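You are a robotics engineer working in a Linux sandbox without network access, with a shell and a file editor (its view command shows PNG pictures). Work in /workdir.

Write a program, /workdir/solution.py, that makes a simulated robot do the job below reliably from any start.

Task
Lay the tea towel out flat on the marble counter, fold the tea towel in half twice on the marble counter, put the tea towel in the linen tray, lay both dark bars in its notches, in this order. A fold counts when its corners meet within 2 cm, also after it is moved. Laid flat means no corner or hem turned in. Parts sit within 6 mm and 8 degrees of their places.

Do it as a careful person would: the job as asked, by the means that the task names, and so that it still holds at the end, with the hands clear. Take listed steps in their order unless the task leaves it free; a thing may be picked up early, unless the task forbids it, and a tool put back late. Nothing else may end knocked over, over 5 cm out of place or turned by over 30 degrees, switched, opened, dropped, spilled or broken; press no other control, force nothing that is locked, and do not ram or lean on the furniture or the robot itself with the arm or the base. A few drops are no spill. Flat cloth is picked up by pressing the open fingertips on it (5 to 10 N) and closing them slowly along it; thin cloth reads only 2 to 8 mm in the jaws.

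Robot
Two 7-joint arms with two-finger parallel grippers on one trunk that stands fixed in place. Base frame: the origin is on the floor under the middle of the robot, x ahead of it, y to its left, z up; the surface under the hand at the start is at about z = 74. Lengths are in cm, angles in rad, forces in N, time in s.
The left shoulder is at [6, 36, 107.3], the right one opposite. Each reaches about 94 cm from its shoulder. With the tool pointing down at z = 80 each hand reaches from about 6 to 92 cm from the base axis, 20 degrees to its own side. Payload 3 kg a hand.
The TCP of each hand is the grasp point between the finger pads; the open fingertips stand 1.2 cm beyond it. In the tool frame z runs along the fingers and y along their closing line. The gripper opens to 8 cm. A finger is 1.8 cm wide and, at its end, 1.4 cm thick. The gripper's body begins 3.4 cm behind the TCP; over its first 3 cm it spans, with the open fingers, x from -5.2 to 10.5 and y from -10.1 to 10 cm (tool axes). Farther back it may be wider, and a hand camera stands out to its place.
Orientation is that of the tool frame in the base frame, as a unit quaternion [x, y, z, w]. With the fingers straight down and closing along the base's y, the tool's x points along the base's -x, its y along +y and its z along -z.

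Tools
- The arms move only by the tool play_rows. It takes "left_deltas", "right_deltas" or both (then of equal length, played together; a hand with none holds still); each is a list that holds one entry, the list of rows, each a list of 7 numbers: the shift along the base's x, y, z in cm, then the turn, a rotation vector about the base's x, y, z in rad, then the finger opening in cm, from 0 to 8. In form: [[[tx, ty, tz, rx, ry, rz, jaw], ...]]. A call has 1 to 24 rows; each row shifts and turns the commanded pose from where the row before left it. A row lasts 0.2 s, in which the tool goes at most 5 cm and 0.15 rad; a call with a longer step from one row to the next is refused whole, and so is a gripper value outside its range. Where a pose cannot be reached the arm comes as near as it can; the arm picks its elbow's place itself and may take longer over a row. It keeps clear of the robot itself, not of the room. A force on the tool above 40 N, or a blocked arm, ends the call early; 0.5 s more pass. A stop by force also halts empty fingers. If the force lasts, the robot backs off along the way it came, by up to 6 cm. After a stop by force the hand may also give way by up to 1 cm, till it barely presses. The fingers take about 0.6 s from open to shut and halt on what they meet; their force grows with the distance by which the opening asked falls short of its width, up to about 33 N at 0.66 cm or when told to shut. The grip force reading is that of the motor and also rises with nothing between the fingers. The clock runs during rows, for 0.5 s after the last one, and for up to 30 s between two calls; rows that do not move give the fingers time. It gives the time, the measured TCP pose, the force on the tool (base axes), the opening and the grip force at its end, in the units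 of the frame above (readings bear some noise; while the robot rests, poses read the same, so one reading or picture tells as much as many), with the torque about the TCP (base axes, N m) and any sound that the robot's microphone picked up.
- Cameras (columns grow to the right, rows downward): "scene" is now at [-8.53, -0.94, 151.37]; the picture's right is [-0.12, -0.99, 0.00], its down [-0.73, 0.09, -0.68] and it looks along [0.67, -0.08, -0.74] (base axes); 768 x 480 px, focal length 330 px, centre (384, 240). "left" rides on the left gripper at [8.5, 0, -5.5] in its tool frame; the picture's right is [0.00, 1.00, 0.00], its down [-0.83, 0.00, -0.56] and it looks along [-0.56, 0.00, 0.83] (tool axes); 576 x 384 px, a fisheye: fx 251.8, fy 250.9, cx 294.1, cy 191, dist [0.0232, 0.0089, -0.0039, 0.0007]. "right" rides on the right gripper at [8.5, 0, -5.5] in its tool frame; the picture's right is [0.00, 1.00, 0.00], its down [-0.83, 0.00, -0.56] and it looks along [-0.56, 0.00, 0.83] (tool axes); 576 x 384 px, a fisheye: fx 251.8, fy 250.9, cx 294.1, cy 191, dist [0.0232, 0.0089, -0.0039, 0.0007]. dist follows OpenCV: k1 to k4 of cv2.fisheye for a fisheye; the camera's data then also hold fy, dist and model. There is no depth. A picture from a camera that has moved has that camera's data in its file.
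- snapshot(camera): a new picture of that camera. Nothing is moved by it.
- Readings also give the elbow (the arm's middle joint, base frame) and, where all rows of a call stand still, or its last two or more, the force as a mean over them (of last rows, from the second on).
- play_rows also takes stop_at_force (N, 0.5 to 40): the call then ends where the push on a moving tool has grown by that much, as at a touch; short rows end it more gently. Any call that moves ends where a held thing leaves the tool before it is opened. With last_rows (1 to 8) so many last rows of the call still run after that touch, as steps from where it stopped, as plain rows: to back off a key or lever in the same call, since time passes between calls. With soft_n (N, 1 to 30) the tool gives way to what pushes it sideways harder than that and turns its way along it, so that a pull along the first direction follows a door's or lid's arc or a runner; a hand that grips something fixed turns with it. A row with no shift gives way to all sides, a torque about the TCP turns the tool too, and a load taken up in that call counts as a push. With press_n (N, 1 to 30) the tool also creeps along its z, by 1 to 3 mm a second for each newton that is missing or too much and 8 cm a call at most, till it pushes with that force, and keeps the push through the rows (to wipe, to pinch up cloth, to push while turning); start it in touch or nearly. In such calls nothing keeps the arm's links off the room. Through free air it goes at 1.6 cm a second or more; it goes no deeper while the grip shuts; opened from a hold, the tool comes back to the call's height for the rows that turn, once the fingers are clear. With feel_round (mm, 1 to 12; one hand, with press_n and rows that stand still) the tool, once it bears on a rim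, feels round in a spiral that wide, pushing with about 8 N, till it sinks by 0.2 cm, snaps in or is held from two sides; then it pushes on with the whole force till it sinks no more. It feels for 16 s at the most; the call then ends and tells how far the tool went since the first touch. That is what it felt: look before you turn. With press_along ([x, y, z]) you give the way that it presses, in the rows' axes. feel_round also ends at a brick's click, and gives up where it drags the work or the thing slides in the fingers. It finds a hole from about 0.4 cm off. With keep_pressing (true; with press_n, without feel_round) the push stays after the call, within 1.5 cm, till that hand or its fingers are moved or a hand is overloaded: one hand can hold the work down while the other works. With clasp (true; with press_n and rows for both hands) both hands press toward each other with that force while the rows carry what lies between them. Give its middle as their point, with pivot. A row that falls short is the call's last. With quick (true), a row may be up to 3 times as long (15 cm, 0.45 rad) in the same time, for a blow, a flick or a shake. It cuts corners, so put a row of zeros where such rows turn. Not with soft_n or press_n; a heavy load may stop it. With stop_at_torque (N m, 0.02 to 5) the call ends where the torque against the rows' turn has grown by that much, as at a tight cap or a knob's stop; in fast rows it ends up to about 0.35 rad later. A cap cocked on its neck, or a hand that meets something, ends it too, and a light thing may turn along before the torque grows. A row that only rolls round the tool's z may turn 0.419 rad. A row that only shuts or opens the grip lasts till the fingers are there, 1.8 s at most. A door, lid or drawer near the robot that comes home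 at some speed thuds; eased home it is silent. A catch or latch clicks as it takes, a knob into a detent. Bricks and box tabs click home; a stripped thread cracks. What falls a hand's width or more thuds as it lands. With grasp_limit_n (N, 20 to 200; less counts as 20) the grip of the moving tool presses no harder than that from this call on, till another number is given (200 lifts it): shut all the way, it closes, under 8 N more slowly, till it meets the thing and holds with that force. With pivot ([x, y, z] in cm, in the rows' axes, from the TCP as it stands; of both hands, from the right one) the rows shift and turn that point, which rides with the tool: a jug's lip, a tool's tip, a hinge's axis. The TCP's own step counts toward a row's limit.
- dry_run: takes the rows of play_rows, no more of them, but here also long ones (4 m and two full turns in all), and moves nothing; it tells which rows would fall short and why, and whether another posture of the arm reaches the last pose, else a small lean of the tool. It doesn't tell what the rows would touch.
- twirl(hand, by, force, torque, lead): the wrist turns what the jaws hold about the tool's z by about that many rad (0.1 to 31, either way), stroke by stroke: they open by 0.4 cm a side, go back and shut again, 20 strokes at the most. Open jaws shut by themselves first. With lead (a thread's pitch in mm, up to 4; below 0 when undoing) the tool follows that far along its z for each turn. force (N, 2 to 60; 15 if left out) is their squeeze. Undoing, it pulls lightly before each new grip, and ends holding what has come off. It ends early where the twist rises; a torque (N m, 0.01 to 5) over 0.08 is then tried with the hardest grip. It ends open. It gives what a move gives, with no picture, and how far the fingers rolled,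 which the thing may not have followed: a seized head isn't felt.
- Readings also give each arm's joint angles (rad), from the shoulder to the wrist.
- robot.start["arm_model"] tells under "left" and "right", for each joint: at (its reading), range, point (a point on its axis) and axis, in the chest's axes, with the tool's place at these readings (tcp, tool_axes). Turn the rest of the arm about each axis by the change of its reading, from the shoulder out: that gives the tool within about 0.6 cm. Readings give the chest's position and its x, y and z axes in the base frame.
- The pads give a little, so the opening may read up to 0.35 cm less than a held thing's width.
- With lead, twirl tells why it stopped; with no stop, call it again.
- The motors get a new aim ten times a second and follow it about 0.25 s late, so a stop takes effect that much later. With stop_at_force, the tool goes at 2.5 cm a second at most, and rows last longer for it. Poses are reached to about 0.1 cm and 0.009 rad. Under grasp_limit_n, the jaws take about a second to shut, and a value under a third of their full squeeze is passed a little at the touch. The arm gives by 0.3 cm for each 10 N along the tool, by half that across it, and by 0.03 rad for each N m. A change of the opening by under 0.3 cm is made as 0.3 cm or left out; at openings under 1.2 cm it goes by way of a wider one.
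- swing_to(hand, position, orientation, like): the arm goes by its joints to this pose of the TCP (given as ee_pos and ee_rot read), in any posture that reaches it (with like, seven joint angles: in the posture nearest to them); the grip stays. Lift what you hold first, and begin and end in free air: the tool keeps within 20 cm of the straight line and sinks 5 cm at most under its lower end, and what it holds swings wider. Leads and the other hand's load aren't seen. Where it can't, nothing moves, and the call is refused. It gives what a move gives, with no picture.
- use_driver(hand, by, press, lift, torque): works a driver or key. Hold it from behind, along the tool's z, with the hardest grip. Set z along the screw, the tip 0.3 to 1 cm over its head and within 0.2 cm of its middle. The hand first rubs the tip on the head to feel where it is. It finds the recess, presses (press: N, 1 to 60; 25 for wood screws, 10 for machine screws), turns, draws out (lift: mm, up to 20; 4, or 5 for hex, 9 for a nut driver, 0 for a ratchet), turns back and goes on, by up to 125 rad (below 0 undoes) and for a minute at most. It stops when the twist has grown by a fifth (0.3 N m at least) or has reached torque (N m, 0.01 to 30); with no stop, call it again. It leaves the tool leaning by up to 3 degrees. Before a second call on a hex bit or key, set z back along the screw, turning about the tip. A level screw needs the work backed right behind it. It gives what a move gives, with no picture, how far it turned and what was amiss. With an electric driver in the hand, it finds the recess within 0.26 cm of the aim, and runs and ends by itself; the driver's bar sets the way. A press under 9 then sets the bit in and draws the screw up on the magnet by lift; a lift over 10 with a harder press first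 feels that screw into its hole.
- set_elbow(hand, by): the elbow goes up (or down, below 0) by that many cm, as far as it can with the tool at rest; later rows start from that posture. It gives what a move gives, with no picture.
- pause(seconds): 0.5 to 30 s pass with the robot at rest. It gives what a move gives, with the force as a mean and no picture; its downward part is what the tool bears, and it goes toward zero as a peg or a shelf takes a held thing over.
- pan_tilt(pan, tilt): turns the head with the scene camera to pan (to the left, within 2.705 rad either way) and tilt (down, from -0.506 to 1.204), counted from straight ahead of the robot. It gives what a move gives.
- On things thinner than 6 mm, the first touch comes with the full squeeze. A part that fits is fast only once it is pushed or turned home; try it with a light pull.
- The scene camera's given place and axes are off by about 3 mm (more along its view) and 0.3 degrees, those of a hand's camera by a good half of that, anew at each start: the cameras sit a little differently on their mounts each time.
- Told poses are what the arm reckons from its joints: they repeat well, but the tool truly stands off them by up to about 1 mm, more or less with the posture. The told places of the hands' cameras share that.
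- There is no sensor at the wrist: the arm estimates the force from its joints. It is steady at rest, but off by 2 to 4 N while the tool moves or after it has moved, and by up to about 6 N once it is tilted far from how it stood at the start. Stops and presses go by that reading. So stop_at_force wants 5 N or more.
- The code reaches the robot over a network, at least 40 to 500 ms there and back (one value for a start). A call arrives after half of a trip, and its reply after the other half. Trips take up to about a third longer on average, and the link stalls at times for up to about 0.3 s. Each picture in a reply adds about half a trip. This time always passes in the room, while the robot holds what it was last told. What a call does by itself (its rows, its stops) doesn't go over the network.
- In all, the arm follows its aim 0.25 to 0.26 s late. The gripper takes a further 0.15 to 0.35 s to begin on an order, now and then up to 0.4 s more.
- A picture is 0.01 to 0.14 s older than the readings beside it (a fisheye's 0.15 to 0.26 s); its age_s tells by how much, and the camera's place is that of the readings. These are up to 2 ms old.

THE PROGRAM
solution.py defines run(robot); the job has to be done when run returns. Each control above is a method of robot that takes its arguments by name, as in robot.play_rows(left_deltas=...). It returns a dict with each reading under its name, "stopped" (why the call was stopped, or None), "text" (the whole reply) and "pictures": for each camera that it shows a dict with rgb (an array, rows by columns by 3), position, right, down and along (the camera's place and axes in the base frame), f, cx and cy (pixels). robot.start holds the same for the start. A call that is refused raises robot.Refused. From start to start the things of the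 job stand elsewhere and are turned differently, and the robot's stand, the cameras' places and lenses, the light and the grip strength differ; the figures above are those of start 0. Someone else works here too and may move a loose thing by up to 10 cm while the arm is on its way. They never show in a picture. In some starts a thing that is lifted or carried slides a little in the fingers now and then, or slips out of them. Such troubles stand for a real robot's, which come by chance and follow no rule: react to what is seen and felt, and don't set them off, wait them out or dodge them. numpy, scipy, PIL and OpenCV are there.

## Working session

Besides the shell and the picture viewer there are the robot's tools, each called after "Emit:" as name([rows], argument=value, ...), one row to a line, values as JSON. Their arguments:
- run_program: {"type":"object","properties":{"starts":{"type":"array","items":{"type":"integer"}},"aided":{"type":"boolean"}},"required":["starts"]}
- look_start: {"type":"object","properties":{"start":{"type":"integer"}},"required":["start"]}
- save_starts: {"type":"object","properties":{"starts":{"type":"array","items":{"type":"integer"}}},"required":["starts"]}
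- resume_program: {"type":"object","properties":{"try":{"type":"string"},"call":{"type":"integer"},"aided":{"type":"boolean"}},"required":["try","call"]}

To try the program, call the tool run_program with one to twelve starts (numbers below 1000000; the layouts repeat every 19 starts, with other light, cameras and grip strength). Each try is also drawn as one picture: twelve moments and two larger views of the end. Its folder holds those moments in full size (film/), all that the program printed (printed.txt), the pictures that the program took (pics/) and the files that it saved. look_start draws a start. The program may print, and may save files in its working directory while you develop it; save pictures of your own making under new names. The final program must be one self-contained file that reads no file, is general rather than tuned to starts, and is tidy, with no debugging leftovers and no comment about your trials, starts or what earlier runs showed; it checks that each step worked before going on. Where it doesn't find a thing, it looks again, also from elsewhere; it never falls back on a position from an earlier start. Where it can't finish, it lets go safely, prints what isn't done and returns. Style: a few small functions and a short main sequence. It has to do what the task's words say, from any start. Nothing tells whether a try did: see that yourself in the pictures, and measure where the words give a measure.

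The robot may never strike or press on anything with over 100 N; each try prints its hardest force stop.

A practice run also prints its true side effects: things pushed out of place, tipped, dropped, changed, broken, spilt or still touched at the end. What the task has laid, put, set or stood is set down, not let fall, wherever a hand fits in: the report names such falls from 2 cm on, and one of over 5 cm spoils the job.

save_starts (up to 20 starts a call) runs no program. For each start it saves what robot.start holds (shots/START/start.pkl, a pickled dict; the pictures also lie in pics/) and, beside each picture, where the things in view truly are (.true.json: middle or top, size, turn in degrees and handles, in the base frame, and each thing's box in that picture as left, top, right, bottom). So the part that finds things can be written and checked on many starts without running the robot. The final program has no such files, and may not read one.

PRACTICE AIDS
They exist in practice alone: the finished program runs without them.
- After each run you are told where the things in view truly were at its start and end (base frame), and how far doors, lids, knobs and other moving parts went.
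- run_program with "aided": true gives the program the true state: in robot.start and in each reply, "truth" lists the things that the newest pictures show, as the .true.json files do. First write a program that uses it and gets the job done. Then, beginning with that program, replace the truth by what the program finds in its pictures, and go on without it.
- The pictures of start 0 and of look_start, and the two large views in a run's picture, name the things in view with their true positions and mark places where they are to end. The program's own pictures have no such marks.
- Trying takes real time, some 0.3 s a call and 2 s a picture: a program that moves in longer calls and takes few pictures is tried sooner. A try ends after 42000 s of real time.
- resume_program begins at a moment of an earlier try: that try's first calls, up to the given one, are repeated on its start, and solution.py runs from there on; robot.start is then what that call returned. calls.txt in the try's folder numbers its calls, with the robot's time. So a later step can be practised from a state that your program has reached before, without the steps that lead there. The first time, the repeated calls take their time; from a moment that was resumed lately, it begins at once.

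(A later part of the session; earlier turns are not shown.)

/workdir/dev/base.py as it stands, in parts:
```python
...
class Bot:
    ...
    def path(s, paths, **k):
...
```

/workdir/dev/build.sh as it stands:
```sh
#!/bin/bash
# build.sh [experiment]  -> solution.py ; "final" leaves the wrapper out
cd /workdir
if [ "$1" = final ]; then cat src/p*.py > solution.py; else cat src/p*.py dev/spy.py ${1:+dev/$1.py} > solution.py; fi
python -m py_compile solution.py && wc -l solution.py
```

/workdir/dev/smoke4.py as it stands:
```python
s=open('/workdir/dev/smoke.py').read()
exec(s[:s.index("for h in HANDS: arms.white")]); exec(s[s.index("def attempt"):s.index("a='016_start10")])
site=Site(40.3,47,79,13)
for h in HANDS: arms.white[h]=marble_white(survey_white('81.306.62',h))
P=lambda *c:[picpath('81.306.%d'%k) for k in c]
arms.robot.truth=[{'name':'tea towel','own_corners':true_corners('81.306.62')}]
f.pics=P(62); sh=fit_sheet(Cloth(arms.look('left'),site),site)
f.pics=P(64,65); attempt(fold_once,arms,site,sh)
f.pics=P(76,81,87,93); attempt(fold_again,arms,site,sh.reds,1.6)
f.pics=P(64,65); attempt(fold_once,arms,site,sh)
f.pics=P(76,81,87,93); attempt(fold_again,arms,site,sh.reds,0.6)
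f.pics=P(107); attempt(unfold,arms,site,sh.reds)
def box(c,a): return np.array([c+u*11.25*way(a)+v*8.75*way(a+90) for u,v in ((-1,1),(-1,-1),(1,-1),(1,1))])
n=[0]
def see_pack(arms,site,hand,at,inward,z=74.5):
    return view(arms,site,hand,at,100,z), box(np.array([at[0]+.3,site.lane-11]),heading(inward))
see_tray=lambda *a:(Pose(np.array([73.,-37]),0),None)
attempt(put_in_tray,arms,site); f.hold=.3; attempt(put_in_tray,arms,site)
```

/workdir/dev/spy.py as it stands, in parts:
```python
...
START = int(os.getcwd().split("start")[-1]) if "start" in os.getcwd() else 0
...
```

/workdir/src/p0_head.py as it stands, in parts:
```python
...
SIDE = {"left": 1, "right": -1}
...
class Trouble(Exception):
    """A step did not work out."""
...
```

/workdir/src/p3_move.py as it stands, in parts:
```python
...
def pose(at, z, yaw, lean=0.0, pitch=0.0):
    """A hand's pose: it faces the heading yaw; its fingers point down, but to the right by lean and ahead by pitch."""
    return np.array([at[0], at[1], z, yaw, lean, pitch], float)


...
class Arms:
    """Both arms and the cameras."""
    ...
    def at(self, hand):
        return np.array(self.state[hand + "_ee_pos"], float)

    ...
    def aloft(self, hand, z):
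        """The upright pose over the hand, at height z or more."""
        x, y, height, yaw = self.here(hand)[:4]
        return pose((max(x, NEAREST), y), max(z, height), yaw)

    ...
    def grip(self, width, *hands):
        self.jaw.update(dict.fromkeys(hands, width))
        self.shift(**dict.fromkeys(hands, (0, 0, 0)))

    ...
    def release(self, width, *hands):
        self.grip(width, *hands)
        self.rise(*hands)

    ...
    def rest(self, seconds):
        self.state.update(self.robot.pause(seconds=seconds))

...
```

```bash
cd /workdir; python - <<'E'
import sys
sys.path.insert(0,'dev'); from ed import Src
with Src('p4_towel') as s:
    s.sub('''        starts = {hand: arms.aloft(hand, 128 if idle else 110) for hand in laden}
        shift = site.lane - np.mean([start[1] for start in starts.values()])
        with suppress(Trouble):
            arms.move(step=3, **{hand: [start] + [pose((site.front + 16, start[1] + shift), z, start[3]) for z in (start[2], 81)]
                                 for hand, start in starts.items()})
        with suppress(Trouble):
            arms.release(4, *laden)
''','''        high, paths = 128 if idle else 110, {}
        shift = site.lane - np.mean([arms.at(hand)[1] - 6 * SIDE[hand] for hand in laden])
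        for hand in laden:
            x, y, _, yaw = arms.aloft(hand, high)[:4]
            paths[hand] = [pose((min(x, site.front + 28), y), high, yaw),
                           *(pose((site.front + 16, y + shift), z, yaw) for z in (high, 81))]
        with suppress(Trouble):
            arms.move(step=3, **paths)
        with suppress(Trouble):
            arms.release(4, *laden)
''')
E
cat > dev/g3.py <<'E'
# the right hand lets go on purpose once, at different steps, to practise the way back
TRIES, ROUNDS = 3, 8
_move = Arms.move
DONE = []
WHERE = {0: "lay_diagonal", 1: "lay_flat", 2: "fold_once"}.get(START - 500)
def move(self, step=4.8, **paths):
    caller = sys._getframe(1).f_code.co_name
    _move(self, step, **paths)
    if caller == WHERE and not DONE and (caller != "lay_flat" or self.at("right")[0] > 65):
        DONE.append(1); self.grip(3, "right"); self.rest(1.5); self.grip(0, "right")
        raise Trouble("test slip")
Arms.move = move
E
dev/build.sh g3; python dev/smoke4.py 2>&1 | tail -3
```

```text
1492 solution.py
unfold ok None
put_in_tray ok None
put_in_tray Trouble the grip misses the corners
```

Emit:
run_program(starts=[500,501,502,520,539,514,503,507,509,494,505,510], aided=true)

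```text
start 500: the program ran to its end; ended at 1787 s after 688 calls; force stops 1, the hardest at 40 N; side effects: none; picture: runs/088_start500/film.png
truly, at the start (base frame, cm): tea towel middle [59.9, 17.5, 75.9], its own corners [[44.7, 15.0, 74.1], [59.5, 10.9, 74.2], [68.0, 27.4, 74.1], [58.7, 15.3, 80.3]], 20% lying open; marble counter top [70.0, -14.0, 74.0], turned 90.0 degrees; linen tray top [68.5, -52.0, 74.8], turned -90.0 degrees; dark bar middle [44.4, -49.2, 74.8], turned -87.0 degrees; dark bar middle [49.7, -51.8, 74.8], turned -95.0 degrees; linen tray middle [68.5, -52.0, 76.3], turned -90.0 degrees
truly, at the end (base frame, cm): tea towel middle [59.9, 8.6, 74.2], its own corners [[75.9, -13.4, 74.3], [77.7, 31.2, 74.4], [43.0, 29.9, 74.1], [43.1, -13.2, 75.6]], 93% lying open; marble counter top [70.0, -14.0, 74.0], turned 90.0 degrees; linen tray top [68.5, -52.0, 74.8], turned -90.0 degrees; dark bar middle [44.4, -49.2, 74.8], turned -87.0 degrees; dark bar middle [49.7, -51.8, 74.8], turned -95.0 degrees; wing nut middle [50.0, 42.5, 75.2], turned -120.0 degrees; thick washer middle [61.5, 43.5, 74.4], turned -90.0 degrees; wing nut middle [54.5, 49.5, 75.2], turned -70.0 degrees; pusher block middle [69.0, 42.5, 75.8], turned -90.0 degrees; thick washer middle [62.5, 50.0, 74.4], turned -90.0 degrees; linen tray middle [68.5, -52.0, 76.3], turned -90.0 degrees; follower disc middle [73.0, 50.0, 75.8], turned -90.0 degrees; press bar middle [48.5, 65.0, 74.9], turned -88.0 degrees
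truly, parts that move: blue mailer left front ear turns from 90 (shut) to 0 (open) degrees: -0 at the start, -0 to -0 on the way, -0 at the end

start 501: the program ran to its end; ended at 1106 s after 423 calls; force stops 0; side effects: none; picture: runs/088_start501/film.png
truly, at the start (base frame, cm): tea towel middle [57.1, 19.9, 76.0], its own corners [[41.4, 24.2, 74.1], [53.5, 14.0, 74.1], [69.8, 21.6, 74.1], [62.9, 31.0, 74.1]], 24% lying open; marble counter top [60.0, -14.0, 74.0], turned 90.0 degrees; linen tray top [58.5, -52.0, 74.8], turned -90.0 degrees; dark bar middle [34.4, -50.7, 74.8], turned -100.0 degrees; dark bar middle [40.2, -51.5, 74.8], turned -90.0 degrees; mailer leaflet middle [78.5, -10.1, 88.7], turned -98.0 degrees; linen tray middle [58.5, -52.0, 76.3], turned -90.0 degrees
truly, at the end (base frame, cm): tea towel middle [51.1, 7.6, 74.2], its own corners [[68.0, -15.1, 74.1], [68.1, 30.1, 74.1], [39.0, 30.5, 74.1], [38.6, -14.5, 74.1]], 90% lying open; marble counter top [60.0, -14.0, 74.0], turned 90.0 degrees; linen tray top [58.5, -52.0, 74.8], turned -90.0 degrees; dark bar middle [34.4, -50.7, 74.8], turned -100.0 degrees; dark bar middle [40.2, -51.5, 74.8], turned -90.0 degrees; wing nut middle [40.0, 42.5, 75.2], turned -120.0 degrees; thick washer middle [51.5, 43.5, 74.4], turned -90.0 degrees; wing nut middle [44.5, 49.5, 75.2], turned -70.0 degrees; pusher block middle [59.0, 42.5, 75.8], turned -90.0 degrees; thick washer middle [52.5, 50.0, 74.4], turned -90.0 degrees; follower disc middle [63.0, 50.0, 75.8], turned -90.0 degrees; press bar middle [38.5, 65.0, 74.9], turned -88.0 degrees; mailer leaflet middle [78.5, -10.1, 88.7], turned -98.0 degrees; press base middle [55.0, 66.0, 81.6], turned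 -90.0 degrees
truly, parts that move: blue mailer left front ear turns from 90 (shut) to 0 (open) degrees: -0 at the start, -0 to -0 on the way, -0 at the end; blue mailer front wall turns from 90 (shut) to 0 (open) degrees: 0 at the start, 0 to 0 on the way, 0 at the end

start 502: the program ran to its end; ended at 414 s after 210 calls; force stops 0; side effects: none; picture: runs/088_start502/film.png
truly, at the start (base frame, cm): tea towel middle [64.1, 29.6, 76.4], its own corners [[49.0, 34.7, 74.1], [59.4, 24.3, 74.2], [76.2, 32.4, 74.1], [62.6, 24.4, 78.0]], 20% lying open; marble counter top [69.9, -4.0, 74.0], turned 90.0 degrees; linen tray top [68.5, -42.0, 74.8], turned -90.0 degrees; dark bar middle [44.0, -40.4, 74.8], turned -94.0 degrees; dark bar middle [50.0, -38.5, 74.8], turned -91.0 degrees; mailer leaflet middle [83.2, 5.1, 88.7], turned -91.0 degrees; linen tray middle [68.5, -42.0, 76.3], turned -90.0 degrees
truly, at the end (base frame, cm): tea towel middle [68.4, -42.8, 75.1], its own corners [[57.5, -33.8, 75.7], [57.8, -33.8, 75.4], [57.8, -33.8, 74.9], [58.1, -33.9, 76.1]], 26% lying open; marble counter top [69.9, -4.0, 74.0], turned 90.0 degrees; linen tray top [68.3, -42.0, 74.8], turned -90.0 degrees; dark bar middle [74.3, -41.9, 78.0], turned -90.0 degrees; dark bar middle [62.2, -42.1, 78.0], turned -90.0 degrees; linen tray middle [68.3, -42.0, 76.3], turned -90.0 degrees; hopper lid middle [75.5, -63.3, 74.7], turned -90.0 degrees; copper hopper middle [65.5, -67.8, 76.3], turned -90.0 degrees; wing nut middle [50.0, 52.5, 75.2], turned -120.0 degrees; grounds drawer middle [51.4, -67.8, 76.3], turned -90.0 degrees; thick washer middle [61.5, 53.5, 74.4], turned -90.0 degrees; wing nut middle [54.5, 59.5, 75.2],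 turned -70.0 degrees; ring burr middle [74.5, -73.3, 75.1], turned -20.0 degrees; pusher block middle [69.0, 52.5, 75.8], turned -90.0 degrees; thick washer middle [62.5, 60.0, 74.4], turned -90.0 degrees; follower disc middle [73.0, 60.0, 75.8], turned -90.0 degrees
truly, parts that move: blue mailer left inner wall turns from 90 (shut) to 0 (open) degrees: -0 at the start, -0 to -0 on the way, -0 at the end; blue mailer left outer wall turns from 90 (shut) to 0 (open) degrees: -0 at the start, -0 to -0 on the way, -0 at the end; blue mailer left front ear turns from 90 (shut) to 0 (open) degrees: -0 at the start, -0 to -0 on the way, -0 at the end; blue mailer front wall turns from 90 (shut) to 0 (open) degrees: 0 at the start, 0 to 0 on the way, 0 at the end

start 520: the program ran to its end; ended at 399 s after 184 calls; force stops 0; side effects: none; picture: runs/088_start520/film.png
truly, at the start (base frame, cm): tea towel middle [57.1, 19.9, 76.0], its own corners [[41.4, 24.2, 74.1], [53.5, 14.0, 74.1], [69.8, 21.6, 74.1], [62.9, 31.0, 74.1]], 24% lying open; marble counter top [60.0, -14.0, 74.0], turned 90.0 degrees; linen tray top [58.5, -52.0, 74.8], turned -90.0 degrees; dark bar middle [34.4, -50.7, 74.8], turned -100.0 degrees; dark bar middle [40.2, -51.5, 74.8], turned -90.0 degrees; mailer leaflet middle [78.5, -10.1, 88.7], turned -98.0 degrees; linen tray middle [58.5, -52.0, 76.3], turned -90.0 degrees
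truly, at the end (base frame, cm): tea towel middle [58.0, -52.4, 75.2], its own corners [[47.9, -43.1, 75.6], [48.3, -42.5, 75.0], [48.2, -42.7, 74.9], [48.9, -42.9, 76.2]], 26% lying open; marble counter top [60.0, -14.0, 74.0], turned 90.0 degrees; linen tray top [58.7, -52.0, 74.8], turned -90.0 degrees; dark bar middle [64.8, -51.9, 78.0], turned -90.0 degrees; dark bar middle [52.7, -52.3, 78.0], turned -90.0 degrees; linen tray middle [58.7, -52.0, 76.3], turned -90.0 degrees; hopper lid middle [65.5, -73.3, 74.7], turned -90.0 degrees; copper hopper middle [55.5, -77.8, 76.3], turned -90.0 degrees; wing nut middle [40.0, 42.5, 75.2], turned -120.0 degrees; grounds drawer middle [41.4, -77.8, 76.3], turned -90.0 degrees; thick washer middle [51.5, 43.5, 74.4], turned -90.0 degrees; wing nut middle [44.5, 49.5, 75.2], turned -70.0 degrees; pusher block middle [59.0, 42.5, 75.8], turned -90.0 degrees; ring burr middle [64.5, -83.3, 75.1], turned -20.0 degrees; thick washer middle [52.5, 50.0, 74.4], turned -90.0 degrees; follower disc middle [63.0, 50.0, 75.8], turned -90.0 degrees
truly, parts that move: blue mailer left front ear turns from 90 (shut) to 0 (open) degrees: -0 at the start, -0 to -0 on the way, -0 at the end; blue mailer front wall turns from 90 (shut) to 0 (open) degrees: 0 at the start, 0 to 0 on the way, 0 at the end

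start 539: the program ran to its end; ended at 338 s after 160 calls; force stops 0; side effects: none; picture: runs/088_start539/film.png
truly, at the start (base frame, cm): tea towel middle [57.1, 19.9, 76.0], its own corners [[41.4, 24.2, 74.1], [53.5, 14.0, 74.1], [69.8, 21.6, 74.1], [62.9, 31.0, 74.1]], 24% lying open; marble counter top [60.0, -14.0, 74.0], turned 90.0 degrees; linen tray top [58.5, -52.0, 74.8], turned -90.0 degrees; dark bar middle [34.4, -50.7, 74.8], turned -100.0 degrees; dark bar middle [40.2, -51.5, 74.8], turned -90.0 degrees; linen tray middle [58.5, -52.0, 76.3], turned -90.0 degrees; mailer leaflet middle [78.5, -10.1, 88.7], turned -98.0 degrees; hopper lid middle [65.5, -73.3, 74.7], turned -90.0 degrees; copper hopper middle [55.5, -77.8, 76.3], turned -90.0 degrees; grounds drawer middle [41.4, -77.8, 76.3], turned -90.0 degrees
truly, at the end (base frame, cm): tea towel middle [58.5, -52.4, 75.5], its own corners [[47.0, -44.7, 75.1], [47.4, -44.7, 75.0], [47.6, -44.9, 74.9], [48.1, -44.1, 75.8]], 25% lying open; marble counter top [60.0, -14.0, 74.0], turned 90.0 degrees; linen tray top [58.5, -52.0, 74.8], turned -90.0 degrees; dark bar middle [64.5, -52.1, 78.0], turned -90.0 degrees; dark bar middle [52.5, -52.0, 78.0], turned -90.0 degrees; linen tray middle [58.5, -52.0, 76.3], turned -90.0 degrees; hopper lid middle [65.5, -73.3, 74.7], turned -90.0 degrees; copper hopper middle [55.5, -77.8, 76.3], turned -90.0 degrees; wing nut middle [40.0, 42.5, 75.2], turned -120.0 degrees; grounds drawer middle [41.4, -77.8, 76.3], turned -90.0 degrees; thick washer middle [51.5, 43.5, 74.4], turned -90.0 degrees; wing nut middle [44.5, 49.5, 75.2], turned -70.0 degrees; pusher block middle [59.0, 42.5, 75.8], turned -90.0 degrees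; ring burr middle [64.5, -83.3, 75.1], turned -20.0 degrees; thick washer middle [52.5, 50.0, 74.4], turned -90.0 degrees; follower disc middle [63.0, 50.0, 75.8], turned -90.0 degrees
truly, parts that move: blue mailer left front ear turns from 90 (shut) to 0 (open) degrees: -0 at the start, -0 to -0 on the way, -0 at the end; blue mailer front wall turns from 90 (shut) to 0 (open) degrees: 0 at the start, 0 to 0 on the way, 0 at the end

start 514: the program ran to its end; ended at 1234 s after 507 calls; force stops 2, the hardest at 49 N; side effects: none; picture: runs/088_start514/film.png
truly, at the start (base frame, cm): tea towel middle [62.6, 39.8, 76.1], its own corners [[47.0, 38.2, 74.1], [60.8, 33.1, 74.1], [70.7, 47.9, 74.1], [62.8, 39.2, 79.0]], 21% lying open; marble counter top [64.9, 1.0, 74.0], turned 90.0 degrees; linen tray top [63.5, -37.0, 74.8], turned -90.0 degrees; dark bar middle [41.1, -30.4, 74.8], turned -88.0 degrees; dark bar middle [45.8, -35.5, 74.8], turned -91.0 degrees; linen tray middle [63.5, -37.0, 76.3], turned -90.0 degrees; mailer leaflet middle [78.6, 12.8, 88.7], turned -93.0 degrees
truly, at the end (base frame, cm): tea towel middle [64.0, -37.5, 75.4], its own corners [[51.6, -30.7, 75.0], [54.1, -28.9, 75.1], [53.5, -29.1, 76.2], [52.5, -29.2, 74.9]], 25% lying open; marble counter top [64.9, 1.0, 74.0], turned 90.0 degrees; linen tray top [63.5, -37.0, 74.8], turned -90.0 degrees; dark bar middle [69.6, -37.2, 78.0], turned -90.0 degrees; dark bar middle [57.6, -36.9, 78.0], turned -90.0 degrees; linen tray middle [63.5, -37.0, 76.3], turned -90.0 degrees; hopper lid middle [70.5, -58.3, 74.7], turned -90.0 degrees; copper hopper middle [60.5, -62.8, 76.3], turned -90.0 degrees; wing nut middle [45.0, 57.5, 75.2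], turned -120.0 degrees; grounds drawer middle [46.4, -62.8, 76.3], turned -90.0 degrees; thick washer middle [56.5, 58.5, 74.4], turned -90.0 degrees; wing nut middle [49.5, 64.5, 75.2], turned -70.0 degrees; ring burr middle [69.5, -68.3, 75.1], turned -20.0 degrees; pusher block middle [64.0, 57.5, 75.8], turned -90.0 degrees; thick washer middle [57.5, 65.0, 74.4], turned -90.0 degrees; follower disc middle [68.0, 65.0, 75.8], turned -90.0 degrees
truly, parts that move: blue mailer left inner wall turns from 90 (shut) to 0 (open) degrees: -0 at the start, -0 to -0 on the way, -0 at the end; blue mailer left outer wall turns from 90 (shut) to 0 (open) degrees: -0 at the start, -0 to -0 on the way, -0 at the end; blue mailer left front ear turns from 90 (shut) to 0 (open) degrees: -0 at the start, -0 to -0 on the way, -0 at the end; blue mailer front wall turns from 90 (shut) to 0 (open) degrees: 0 at the start, 0 to 0 on the way, 0 at the end

start 503: the program ran to its end; ended at 381 s after 190 calls; force stops 0; side effects: none; picture: runs/088_start503/film.png
truly, at the start (base frame, cm): tea towel middle [51.8, 35.2, 76.2], its own corners [[35.4, 32.4, 74.1], [49.0, 28.6, 74.1], [62.5, 42.7, 74.1], [57.4, 38.5, 77.5]], 21% lying open; marble counter top [64.9, 1.0, 74.0], turned 90.0 degrees; linen tray top [63.5, -37.0, 74.8], turned -90.0 degrees; dark bar middle [39.1, -29.6, 74.8], turned -92.0 degrees; dark bar middle [45.3, -44.2, 74.8], turned -96.0 degrees; mailer leaflet middle [77.1, 3.1, 88.7], turned -77.0 degrees; linen tray middle [63.5, -37.0, 76.3], turned -90.0 degrees
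truly, at the end (base frame, cm): tea towel middle [62.9, -37.5, 75.1], its own corners [[53.0, -28.1, 75.5], [52.9, -28.1, 75.1], [52.7, -27.9, 74.9], [53.4, -28.2, 75.9]], 26% lying open; marble counter top [64.9, 1.0, 74.0], turned 90.0 degrees; linen tray top [63.6, -37.0, 74.8], turned -90.0 degrees; dark bar middle [69.6, -37.4, 78.0], turned -90.0 degrees; dark bar middle [57.6, -37.0, 78.0], turned -90.0 degrees; linen tray middle [63.6, -37.0, 76.3], turned -90.0 degrees; hopper lid middle [70.5, -58.3, 74.7], turned -90.0 degrees; copper hopper middle [60.5, -62.8, 76.3], turned -90.0 degrees; wing nut middle [45.0, 57.5, 75.2], turned -120.0 degrees; grounds drawer middle [46.4, -62.8, 76.3], turned -90.0 degrees; thick washer middle [56.5, 58.5, 74.4], turned -90.0 degrees; ring burr middle [69.5, -68.3, 75.1], turned -20.0 degrees; wing nut middle [49.5, 64.5, 75.2], turned -70.0 degrees; pusher block middle [64.0, 57.5, 75.8], turned -90.0 degrees; thick washer middle [57.5, 65.0, 74.4], turned -90.0 degrees; follower disc middle [68.0, 65.0, 75.8], turned -90.0 degrees
truly, parts that move: blue mailer front wall turns from 90 (shut) to 0 (open) degrees: 0 at the start, 0 to 0 on the way, 0 at the end; blue mailer right front ear turns from 90 (shut) to 0 (open) degrees: -0 at the start, -0 to -0 on the way, -0 at the end; blue mailer right outer wall turns from 90 (shut) to 0 (open) degrees: -0 at the start, -0 to -0 on the way, -0 at the end; blue mailer right inner wall turns from 90 (shut) to 0 (open) degrees: -0 at the start, -0 to -0 on the way, -0 at the end

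start 507: the program ran to its end; ended at 317 s after 160 calls; force stops 0; side effects: none; picture: runs/088_start507/film.png
truly, at the start (base frame, cm): tea towel middle [67.9, 36.0, 76.0], its own corners [[52.7, 33.6, 74.1], [67.1, 29.3, 74.1], [78.0, 43.3, 74.1], [72.1, 41.9, 76.0]], 21% lying open; marble counter top [79.9, 1.0, 74.0], turned 90.0 degrees; linen tray top [78.5, -37.0, 74.8], turned -90.0 degrees; dark bar middle [55.4, -30.2, 74.8], turned -90.0 degrees; dark bar middle [60.0, -37.9, 74.8], turned -91.0 degrees; wing nut middle [60.0, 57.5, 75.2], turned -120.0 degrees
truly, at the end (base frame, cm): tea towel middle [78.1, -37.9, 75.1], its own corners [[66.6, -30.2, 75.4], [67.4, -28.9, 75.1], [67.2, -28.9, 74.9], [67.6, -29.9, 76.1]], 26% lying open; marble counter top [79.9, 1.0, 74.0], turned 90.0 degrees; linen tray top [78.3, -37.0, 74.8], turned -90.0 degrees; dark bar middle [84.2, -37.2, 78.0], turned -90.0 degrees; dark bar middle [72.2, -37.2, 78.0], turned -90.0 degrees; linen tray middle [78.3, -37.0, 76.3], turned -90.0 degrees; hopper lid middle [85.5, -58.3, 74.7], turned -90.0 degrees; copper hopper middle [75.5, -62.8, 76.3], turned -90.0 degrees; grounds drawer middle [61.4, -62.8, 76.3], turned -90.0 degrees; wing nut middle [60.0, 57.5, 75.2], turned -120.0 degrees; thick washer middle [71.5, 58.5, 74.4], turned -90.0 degrees; ring burr middle [84.5, -68.3, 75.1], turned -20.0 degrees; wing nut middle [64.5, 64.5, 75.2], turned -70.0 degrees; pusher block middle [79.0, 57.5, 75.8], turned -90.0 degrees; thick washer middle [72.5, 65.0, 74.4], turned -90.0 degrees; follower disc middle [83.0, 65.0, 75.8], turned -90.0 degrees
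truly, parts that move: blue mailer left front ear turns from 90 (shut) to 0 (open) degrees: -0 at the start, -0 to -0 on the way, -0 at the end; blue mailer front wall turns from 90 (shut) to 0 (open) degrees: 0 at the start, 0 to 0 on the way, 0 at the end

start 509: the program ran to its end; ended at 1121 s after 489 calls; force stops 0; side effects: none; picture: runs/088_start509/film.png
truly, at the start (base frame, cm): tea towel middle [73.4, 42.6, 76.2], its own corners [[57.6, 40.1, 74.1], [70.2, 35.9, 74.1], [83.6, 50.1, 74.1], [77.6, 47.2, 78.1]], 21% lying open; marble counter top [79.9, 6.0, 74.0], turned 90.0 degrees; linen tray top [78.5, -32.0, 74.8], turned -90.0 degrees; dark bar middle [55.4, -19.7, 74.8], turned -96.0 degrees; dark bar middle [61.2, -32.0, 74.8], turned -91.0 degrees; linen tray middle [78.5, -32.0, 76.3], turned -90.0 degrees
truly, at the end (base frame, cm): tea towel middle [78.2, -33.1, 75.3], its own corners [[68.1, -24.2, 75.6], [66.7, -24.0, 74.9], [66.8, -24.1, 75.9], [69.7, -25.4, 75.4]], 26% lying open; marble counter top [79.9, 6.0, 74.0], turned 90.0 degrees; linen tray top [78.3, -32.0, 74.8], turned -90.0 degrees; dark bar middle [84.2, -32.2, 78.0], turned -90.0 degrees; dark bar middle [72.2, -32.1, 78.0], turned -90.0 degrees; linen tray middle [78.3, -32.0, 76.3], turned -90.0 degrees; hopper lid middle [85.5, -53.3, 74.7], turned -90.0 degrees; copper hopper middle [75.5, -57.8, 76.3], turned -90.0 degrees; grounds drawer middle [61.4, -57.8, 76.3], turned -90.0 degrees; wing nut middle [60.0, 62.5, 75.2], turned -120.0 degrees; thick washer middle [71.5, 63.5, 74.4], turned -90.0 degrees; ring burr middle [84.5, -63.3, 75.1], turned -20.0 degrees; wing nut middle [64.5, 69.5, 75.2], turned -70.0 degrees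; pusher block middle [79.0, 62.5, 75.8], turned -90.0 degrees; thick washer middle [72.5, 70.0, 74.4], turned -90.0 degrees; mailer leaflet middle [96.9, 2.9, 88.7], turned -102.0 degrees
truly, parts that move: blue mailer left inner wall turns from 90 (shut) to 0 (open) degrees: -0 at the start, -0 to -0 on the way, -0 at the end; blue mailer left wall top turns from 90 (shut) to 0 (open) degrees: -0 at the start, -0 to -0 on the way, -0 at the end; blue mailer left outer wall turns from 90 (shut) to 0 (open) degrees: -0 at the start, -0 to -0 on the way, -0 at the end; blue mailer left front ear turns from 90 (shut) to 0 (open) degrees: -0 at the start, -0 to -0 on the way, -0 at the end; blue mailer front wall turns from 90 (shut) to 0 (open) degrees: 0 at the start, 0 to 0 on the way, 0 at the end; blue mailer right front ear turns from 90 (shut) to 0 (open) degrees: -0 at the start, -0 to -0 on the way, -0 at the end; blue mailer right outer wall turns from 90 (shut) to 0 (open) degrees: -0 at the start, -0 to -0 on the way, -0 at the end

start 494: the program ran to its end; ended at 509 s after 230 calls; force stops 0; side effects: none; picture: runs/088_start494/film.png
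truly, at the start (base frame, cm): tea towel middle [66.6, 24.0, 76.1], its own corners [[51.0, 19.4, 74.1], [65.8, 16.9, 74.1], [74.7, 32.6, 74.1], [68.4, 25.5, 81.4]], 22% lying open; marble counter top [75.0, -9.0, 74.0], turned 90.0 degrees; linen tray top [73.5, -47.0, 74.8], turned -90.0 degrees; dark bar middle [51.5, -42.7, 74.8], turned -93.0 degrees; dark bar middle [56.5, -46.5, 74.8], turned -92.0 degrees; linen tray middle [73.5, -47.0, 76.3], turned -90.0 degrees; grounds drawer middle [56.4, -72.8, 76.3], turned -90.0 degrees
truly, at the end (base frame, cm): tea towel middle [73.8, -47.3, 75.1], its own corners [[62.2, -39.7, 75.4], [62.3, -39.1, 75.0], [62.6, -39.0, 74.9], [62.7, -39.5, 75.7]], 26% lying open; marble counter top [75.0, -9.0, 74.0], turned 90.0 degrees; linen tray top [73.5, -47.0, 74.8], turned -90.0 degrees; dark bar middle [79.4, -46.9, 78.0], turned -90.0 degrees; dark bar middle [67.6, -46.9, 78.0], turned -90.0 degrees; linen tray middle [73.5, -47.0, 76.3], turned -90.0 degrees; hopper lid middle [80.5, -68.3, 74.7], turned -90.0 degrees; copper hopper middle [70.5, -72.8, 76.3], turned -90.0 degrees; wing nut middle [55.0, 47.5, 75.2], turned -120.0 degrees; grounds drawer middle [56.4, -72.8, 76.3], turned -90.0 degrees; thick washer middle [66.5, 48.5, 74.4], turned -90.0 degrees; wing nut middle [59.5, 54.5, 75.2], turned -70.0 degrees; ring burr middle [79.5, -78.3, 75.1], turned -20.0 degrees; pusher block middle [74.0, 47.5, 75.8], turned -90.0 degrees; thick washer middle [67.5, 55.0, 74.4], turned -90.0 degrees; mailer leaflet middle [93.9, -11.1, 88.7], turned -78.0 degrees
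truly, parts that move: blue mailer left inner wall turns from 90 (shut) to 0 (open) degrees: -0 at the start, -0 to -0 on the way, -0 at the end; blue mailer left front ear turns from 90 (shut) to 0 (open) degrees: -0 at the start, -0 to -0 on the way, -0 at the end; blue mailer front wall turns from 90 (shut) to 0 (open) degrees: 0 at the start, 0 to 0 on the way, 0 at the end

start 505: the program ran to its end; ended at 394 s after 185 calls; force stops 0; side effects: none; picture: runs/088_start505/film.png
truly, at the start (base frame, cm): tea towel middle [64.5, 23.8, 76.0], its own corners [[48.5, 22.6, 74.1], [63.2, 17.3, 74.1], [74.0, 31.5, 74.1], [65.2, 24.5, 80.3]], 22% lying open; marble counter top [69.9, -14.0, 74.0], turned 90.0 degrees; linen tray top [68.5, -52.0, 74.8], turned -90.0 degrees; dark bar middle [44.4, -38.0, 74.8], turned 82.0 degrees; dark bar middle [49.6, -50.7, 74.8], turned -90.0 degrees; pusher block middle [69.0, 42.5, 75.8], turned -90.0 degrees; linen tray middle [68.5, -52.0, 76.3], turned -90.0 degrees; thick washer middle [61.5, 43.5, 74.4], turned -90.0 degrees; wing nut middle [50.0, 42.5, 75.2], turned -120.0 degrees
truly, at the end (base frame, cm): tea towel middle [68.2, -53.1, 75.2], its own corners [[58.4, -43.9, 76.2], [58.4, -43.1, 75.0], [58.0, -43.5, 75.9], [58.6, -43.9, 76.1]], 26% lying open; marble counter top [69.9, -14.0, 74.0], turned 90.0 degrees; linen tray top [68.8, -52.0, 74.8], turned -90.0 degrees; dark bar middle [74.8, -52.1, 78.0], turned 90.0 degrees; dark bar middle [62.9, -52.1, 78.0], turned -90.0 degrees; linen tray middle [68.8, -52.0, 76.3], turned -90.0 degrees; hopper lid middle [75.5, -73.3, 74.7], turned -90.0 degrees; copper hopper middle [65.5, -77.8, 76.3], turned -90.0 degrees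; wing nut middle [50.0, 42.5, 75.2], turned -120.0 degrees; grounds drawer middle [51.4, -77.8, 76.3], turned -90.0 degrees; thick washer middle [61.5, 43.5, 74.4], turned -90.0 degrees; wing nut middle [54.5, 49.5, 75.2], turned -70.0 degrees; pusher block middle [69.0, 42.5, 75.8], turned -90.0 degrees; ring burr middle [74.5, -83.3, 75.1], turned -20.0 degrees; thick washer middle [62.5, 50.0, 74.4], turned -90.0 degrees; mailer leaflet middle [93.7, -24.3, 88.7], turned -90.0 degrees
truly, parts that move: blue mailer left front ear turns from 90 (shut) to 0 (open) degrees: -0 at the start, -0 to -0 on the way, -0 at the end; blue mailer front wall turns from 90 (shut) to 0 (open) degrees: 0 at the start, 0 to 0 on the way, 0 at the end; blue mailer right front ear turns from 90 (shut) to 0 (open) degrees: -0 at the start, -0 to -0 on the way, -0 at the end; blue mailer right outer wall turns from 90 (shut) to 0 (open) degrees: -0 at the start, -0 to -0 on the way, -0 at the end; blue mailer right inner wall turns from 90 (shut) to 0 (open) degrees: -0 at the start, -0 to -0 on the way, -0 at the end

start 510: the program ran to its end; ended at 313 s after 159 calls; force stops 0; side effects: none; picture: runs/088_start510/film.png
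truly, at the start (base frame, cm): tea towel middle [75.2, 31.8, 76.0], its own corners [[59.0, 34.9, 74.1], [70.8, 25.8, 74.1], [86.5, 35.0, 74.1], [82.3, 37.4, 74.1]], 23% lying open; marble counter top [75.0, -4.0, 74.0], turned 90.0 degrees; linen tray top [73.5, -42.0, 74.8], turned -90.0 degrees; dark bar middle [48.3, -41.6, 74.8], turned -94.0 degrees; dark bar middle [54.2, -33.8, 74.8], turned -98.0 degrees; linen tray middle [73.5, -42.0, 76.3], turned -90.0 degrees; mailer leaflet middle [89.1, -5.5, 88.7], turned -107.0 degrees; pusher block middle [74.0, 52.5, 75.8], turned -90.0 degrees; thick washer middle [66.5, 53.5, 74.4], turned -90.0 degrees; wing nut middle [55.0, 52.5, 75.2], turned -120.0 degrees; grounds drawer middle [56.4, -67.8, 76.3], turned -90.0 degrees
truly, at the end (base frame, cm): tea towel middle [73.1, -42.8, 75.1], its own corners [[61.9, -34.4, 75.0], [62.9, -33.5, 75.4], [62.6, -33.4, 75.2], [63.2, -33.9, 75.9]], 26% lying open; marble counter top [75.0, -4.0, 74.0], turned 90.0 degrees; linen tray top [73.2, -42.0, 74.8], turned -90.0 degrees; dark bar middle [79.2, -41.9, 78.0], turned -90.0 degrees; dark bar middle [67.2, -42.0, 78.0], turned -90.0 degrees; linen tray middle [73.2, -42.0, 76.3], turned -90.0 degrees; hopper lid middle [80.5, -63.3, 74.7], turned -90.0 degrees; copper hopper middle [70.5, -67.8, 76.3], turned -90.0 degrees; wing nut middle [55.0, 52.5, 75.2], turned -120.0 degrees; grounds drawer middle [56.4, -67.8, 76.3], turned -90.0 degrees; thick washer middle [66.5, 53.5, 74.4], turned -90.0 degrees; wing nut middle [59.5, 59.5, 75.2], turned -70.0 degrees; ring burr middle [79.5, -73.3, 75.1], turned -20.0 degrees; pusher block middle [74.0, 52.5, 75.8], turned -90.0 degrees; thick washer middle [67.5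, 60.0, 74.4], turned -90.0 degrees; mailer leaflet middle [89.1, -5.5, 88.7], turned -107.0 degrees
truly, parts that move: blue mailer left inner wall turns from 90 (shut) to 0 (open) degrees: -0 at the start, -0 to -0 on the way, -0 at the end; blue mailer left outer wall turns from 90 (shut) to 0 (open) degrees: -0 at the start, -0 to -0 on the way, -0 at the end; blue mailer left front ear turns from 90 (shut) to 0 (open) degrees: -0 at the start, -0 to -0 on the way, -0 at the end; blue mailer front wall turns from 90 (shut) to 0 (open) degrees: -0 at the start, -0 to -0 on the way, -0 at the end; blue mailer right front ear turns from 90 (shut) to 0 (open) degrees: -0 at the start, -0 to -0 on the way, -0 at the end; blue mailer right outer wall turns from 90 (shut) to 0 (open) degrees: -0 at the start, -0 to -0 on the way, -0 at the end; blue mailer right inner wall turns from 90 (shut) to 0 (open) degrees: -0 at the start, -0 to -0 on the way, -0 at the end
```

```bash
cd /workdir; for d in runs/088_*; do mkdir -p keep/$(basename $d); cp -r $d/pics keep/$(basename $d)/; done; python dev/story.py 88 45; grep -h "   pat " runs/088_*/log.txt | paste - - | cut -c1-200
```

```text
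s494 [0] 19:Lc0(2,0.26) ~ 29tail:Rc2(3,0.63) △ 43:Rc1(2,0.25) LAY U0.57@54(0.99) U0.78@63(0.96) F1 70:L0.34R0.6 F2 {its corners do not meet} 95:L0.39R0.35 LAY U3.60@106(0.92) SMOOTH U0.63@121(1.0) U0.68@130(0.96) F1 137:L0.43R0.28 F2 STOW pack154=0.9 pack168=1.5 tray185=1.0 BAR DRAG BAR shift0.13 shift0.05 {The towel lies folded in the tray, under both}
s500 [1787] 21:Lc3(6,0.55) ~ ~ 36tail:Rc1(3,0.22) △ {test slip} FLAP 64:Lc3(1,0.67) ~ {towel does not show} FLAP !91: the held thing left t 92:Lc3(1,0.78) ~ ~ 107tail:Rc2(3,0.52) △ FLAP 133:Lc1(4,0.59) ~ ~ 148tail:Rc3(1,0.63) △ pack160=36.6 167:Lc0(1,0.26) ~ 177tail:Rc2(3,0.37) △ under 197:Lc1(2,0.74) ~ ~ 212tail:Rc3(8,0.48) △ 232:Lc2(2,0.81) ~ 242tail:Rc0(3,0.3) △ 256:Rc3(1,0.41) LAY U3.76@267(0.98) SMOOTH {towel is not laid flat} U1.59@285(0.97) SMOOTH U1.72@300(0.99) SMOOTH U1.70@315(0.99) DRAW 328:Lc2(2,0.22) ~ 338tail:Rc0(3,0.3) △ 352:Rc3(1,0.37) LAY U3.90@363(0.97) SMOOTH U2.22@378(0.97) SMOOTH pack394=57.4 U2.03@394(0.98) DRAW 407:Lc2(2,0.22) ~ !416: the force on the tool 417tail:Rc0(3,0.3) △ 437:Lc1(2,0.37) ~ 447tail:Rc3(1,0.85) △ 467:Lc2(2,0.22) ~ 477tail:Rc0(3,0.52) △ 491:Rc3(1,0.26) LAY {towel is not laid flat} U2.85@505(0.97) SMOOTH U1.53@520(0.98) SMOOTH U1.65@535(0.98) DRAW 548:Lc2(2,0.22) ~ 558tail:Rc0(3,0.52) △ 572:Rc3(1,0.26) LAY pack584=56.0 U3.56@584(0.95) SMOOTH U1.41@599(0.98) SMOOTH U1.49@614(0.98) DRAW 627:Lc2(2,0.22) ~ 637tail:Rc0(3,0.37) △ 651:Rc3(1,0.89) LAY U2.93@662(0.98) SMOOTH U1.20@677(0.99) {towel is not laid flat} {towel is not folded and in the tray, and no b}
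s501 [1106] DRAW 25:Lc0(2,0.26) ~ 35tail:Rc2(2,0.4) △ 49:Rc1(2,0.28) LAY {test slip} FLAP 81:Lc3(6,0.8) ~ ~ 96tail:Rc0(4,0.36) △ 114:Lc1(2,0.2) ~ 124tail:Rc3(4,0.36) △ 144:Lc2(3,0.0) 148:Lc2(2,0.48) ~ !149: the held thing left t {stopped in row 3 (left hand): the held thing } 162:Lc2(2,0.4) ~ 172tail:Rc0(4,0.8) △ 186:Rc3(1,0.24) LAY pack198=57.3 U1.11@198(0.98) U1.05@207(0.94) F1 214:L0.6R0.68 F2 {its corners do not meet} 244:L0.0R0.24 248:L0.34 LAY U5.90@259(0.9) SMOOTH U0.96@275(1.0) SQUARE U1.06@284(0.99) U1.03@293(0.96) F1 300:L0.52R0.22 F2 {its corners do not meet} 330:L0.56R0.44 LAY U2.15@341(0.92) SMOOTH U0.98@358(1.0) SQUARE U1.08@367(0.99) U0.98@376(0.96) F1 383:L0.28R0.52 F2 {its corners do not meet} 413:L0.5R0.24 LAY {towel is not folded and in the tray, and no b}
s502 [0] 19:Lc0(2,0.34) ~ 29tail:Rc2(3,0.78) △ 43:Rc1(1,0.27) LAY U0.94@54(0.98) U0.74@63(0.95) SQUARE U0.83@72(0.95) U0.69@81(0.96) F1 {test slip} U0.71@91(0.96) U0.75@100(0.95) F1 107:L0.27R0.58 F2 STOW pack124=1.3 pack138=1.8 tray155=1.2 BAR {something is in the fingers' way} DRAG BAR BAR shift0.1 shift-0.03 {The towel lies folded in the tray, under both}
s503 [0] DRAW 25:Lc0(2,0.21) ~ 35tail:Rc2(4,0.57) △ 49:Rc1(2,0.21) LAY U2.02@60(0.94) SMOOTH U0.71@75(0.95) U1.33@84(0.92) F1 91:L0.34R0.31 F2 STOW pack108=1.1 pack122=1.7 tray139=1.3 BAR BAR shift-0.25 shift0.48 BAR shift-0.25 shift0.05 {The towel lies folded in the tray, under both}
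s505 [0] 19:Lc0(2,0.19) ~ 29tail:Rc2(3,0.64) △ 49:Lc3(2,0.22) ~ 59tail:Rc1(2,0.42) △ 73:Rc2(1,0.29) LAY U0.66@84(0.99) U0.88@93(0.94) F1 100:L0.22R0.26 F2 STOW pack117=1.6 pack131=2.1 tray148=1.4 BAR BAR shift-0.03 shift0.03 {The towel lies folded in the tray, under both}
s507 [0] 19:Lc0(1,0.27) ~ 29tail:Rc2(3,0.27) △ 43:Rc1(2,0.23) LAY U0.66@54(0.98) U0.76@63(0.95) F1 70:L0.53R0.42 F2 STOW pack92=1.5 pack106=1.9 tray123=1.7 BAR BAR shift-0.15 shift-0.25 {The towel lies folded in the tray, under both}
s509 [0] 19:Lc0(2,0.22) ~ 29tail:Rc2(3,0.39) △ 49:Lc3(1,0.19) ~ 59tail:Rc1(5,0.0) 63tail:Rc1(8,0.0) 67tail:Rc2(8,0.0) 74tail:Rc1(6,0.0) 78tail:Rc2(5,0.0) 82tail:Rc2(6,0.19) △ 102:Lc0(2,0.26) ~ ~ !116: the held thing left t 117tail:Rc1(1,0.84) △ FLAP 143:Lc2(4,0.35) ~ 153tail:Rc0(4,0.35) △ pack165=56.7 172:Lc3(2,0.44) ~ 182tail:Rc1(3,0.33) △ under 202:Lc0(2,0.19) ~ 212tail:Rc2(1,0.32) △ 226:Rc1(2,0.23) LAY U0.74@237(0.97) U0.63@246(0.97) F1 253:L0.21R0.72 !254: the held thing left t {stopped in row 3 (right hand): the held thing} FLAP 275:Lc1(3,0.37) ~ {towel does not show} FLAP 305:Lc3(3,0.35) ~ ~ 320tail:Rc2(5,0.47) △ pack332=33.1 339:Lc3(1,0.66) ~ 349tail:Rc1(2,0.25) △ 363:Rc2(2,0.24) LAY U0.75@374(0.97) U0.72@383(0.92) F1 390:L0.23R0.37 F2 STOW pack412=3.3 pack426=3.2 tray443=3.4 BAR DRAG BAR shift-0.15 shift-0.03 {The towel lies folded in the tray, under both}
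s510 [0] 19:Lc0(2,0.69) ~ 29tail:Rc2(3,0.69) △ 43:Rc1(1,0.21) LAY U0.79@54(0.99) U1.14@63(0.95) F1 70:L0.55R0.25 F2 STOW pack87=1.7 pack101=1.8 tray118=1.7 BAR BAR shift0.13 shift0.05 {The towel lies folded in the tray, under both}
s514 [0] 19:Lc0(2,0.25) ~ 29tail:Rc2(3,0.59) △ 43:Rc1(1,0.56) LAY U0.65@54(0.99) U0.91@63(0.95) F1 70:L0.41R0.49 F2 {its corners do not meet} 95:L0.25R0.36 LAY DRAW !114: the force on the tool 123:Lc3(2,0.2) ~ 134tail:Rc1(3,0.2) △ 148:Rc2(1,0.4) LAY pack160=53.7 U3.31@160(0.91) SMOOTH U3.40@175(0.93) SMOOTH U3.29@190(0.93) DRAW FLAP 208:Lc2(3,0.29) ~ 218tail:Rc0(7,0.23) △ 236:Lc3(2,0.25) ~ 246tail:Rc1(3,0.52) △ under 266:Lc2(2,0.2) ~ 276tail:Rc0(4,0.45) △ under 296:Lc1(1,0.29) ~ !305: the held thing left t 306tail:Rc3(2,0.31) △ 320:Rc0(2,0.2) LAY U2.84@331(0.9) SMOOTH {towel is not laid flat} U0.62@349(1.0) SQUARE U0.74@358(0.98) U1.36@367(0.95) F1 374:L0.54R0.52 F2 STOW pack391=3.2 pack405=2.9 tray422=3.0 BAR {bar does not find the notches} BAR DRAG BAR shift0.35 shift-0.6 BAR shift0.7 BAR shift0.08 shift-0.08 {The towel lies folded in the tray, under both}
s520 [0] DRAW 25:Lc0(2,0.22) ~ 35tail:Rc2(4,0.31) △ 49:Rc1(2,0.27) LAY U1.38@60(0.95) SMOOTH U0.74@76(0.97) U0.88@85(0.96) F1 92:L0.29R0.34 F2 STOW pack109=1.7 pack123=2.0 tray140=1.6 BAR BAR shift0.15 shift-0.18 {The towel lies folded in the tray, under both}
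s539 [0] DRAW 25:Lc0(2,0.35) ~ 35tail:Rc2(3,0.54) △ 49:Rc1(2,0.25) LAY U0.75@60(0.99) U1.22@69(0.95) F1 76:L0.22R0.22 F2 STOW pack93=1.4 pack107=1.8 tray124=1.5 BAR BAR shift-0.08 shift-0.03 {The towel lies folded in the tray, under both}
   pat left before [0.1,0.2,0.3,0.6] 0.91 0.93 [0.3,-0.1]	   pat left after [0.1,0.2,0.3,0.6] 0.91 0.93 [0.3,-0.1]
   pat right before [0.1,0.2,0.6,0.9] 0.86 0.99 [0.3,-0.3]	   pat right after [0.1,0.2,0.6,0.9] 0.86 1.0 [0.3,-0.3]
   pat left before [0.1,0.6,0.8,1.3] 0.86 1.27 [-0.1,0.4]	   pat left after [0.1,0.3,0.5,1.0] 0.86 0.97 [0.0,0.3]
   pat right before [0.1,0.6,1.0,1.3] 0.61 1.24 [-0.1,0.3]	   pat right after [0.1,0.6,0.9,1.3] 0.61 1.24 [-0.1,0.3]
   pat left before [0.1,0.3,0.5,1.0] 0.63 1.1 [-0.3,0.2]	   pat left after [0.1,0.3,0.5,1.0] 0.63 1.1 [-0.3,0.2]
   pat right before [0.1,0.3,0.7,1.1] 0.76 1.26 [0.3,-0.2]	   pat right after [0.1,0.3,0.7,1.1] 0.76 1.26 [0.3,-0.2]
   pat left before [0.1,1.0,1.3,1.7] 0.67 1.62 [0.2,0.2]	   pat left after [0.1,0.9,1.1,1.4] 0.63 1.33 [0.1,0.1]
   pat right before [0.2,1.1,1.3,1.4] 0.85 1.45 [-0.2,-0.2]	   pat right after [0.2,1.1,1.3,1.4] 0.85 1.45 [-0.2,-0.2]
   pat left before [0.1,0.3,0.5,1.3] 1.49 1.5 [0.5,0.6]	   pat left after [0.1,0.2,0.4,1.2] 1.49 1.5 [0.5,0.6]
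   pat right before [0.1,0.3,0.6,1.4] 1.48 1.69 [0.3,-0.7]	   pat right after [0.1,0.3,0.6,1.3] 1.48 1.59 [0.2,-0.7]
   pat left before [0.1,0.8,0.6,1.3] 3.26 3.26 [-0.1,0.0]	   pat left after [0.1,0.6,0.6,0.8] 3.07 3.07 [0.0,-0.1]
   pat right before [0.1,1.2,0.7,1.1] 3.31 3.36 [1.5,0.1]	   pat right after [0.1,1.1,0.6,0.8] 3.27 3.31 [1.5,0.1]
   pat left before [0.3,0.6,0.1,0.9] 1.5 1.7 [-0.0,0.7]	   pat left after [0.3,0.5,0.1,0.8] 1.58 1.73 [0.1,0.7]
   pat right before [0.4,0.6,0.2,1.2] 1.39 1.71 [0.8,-0.2]	   pat right after [0.4,0.6,0.2,1.1] 1.39 1.66 [0.9,-0.2]
   pat left before [0.1,0.2,0.1,1.1] 3.22 3.22 [-0.3,0.8]	   pat left after [0.1,0.3,0.2,0.9] 3.14 3.14 [-0.3,0.7]
   pat right before [0.1,0.2,0.3,1.5] 3.0 3.0 [1.7,-0.2]	   pat right after [0.1,0.2,0.3,1.4] 3.08 3.08 [1.7,-0.2]
   pat left before [0.1,0.3,0.8,1.6] 1.04 1.66 [0.1,1.2]	   pat left after [0.1,0.3,0.7,1.5] 1.08 1.53 [0.1,1.1]
   pat right before [0.1,0.2,0.8,1.5] 1.12 1.58 [0.6,0.1]	   pat right after [0.1,0.2,0.8,1.4] 1.12 1.49 [0.6,0.1]
   pat left before [0.1,0.3,0.7,1.2] 1.3 1.39 [-0.1,0.9]	   pat left after [0.1,0.3,0.6,1.0] 1.3 1.36 [-0.1,0.9]
   pat right before [0.1,0.2,0.2,1.2] 1.17 1.54 [1.0,-0.1]	   pat right after [0.1,0.2,0.3,1.0] 1.25 1.44 [1.0,-0.1]
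```

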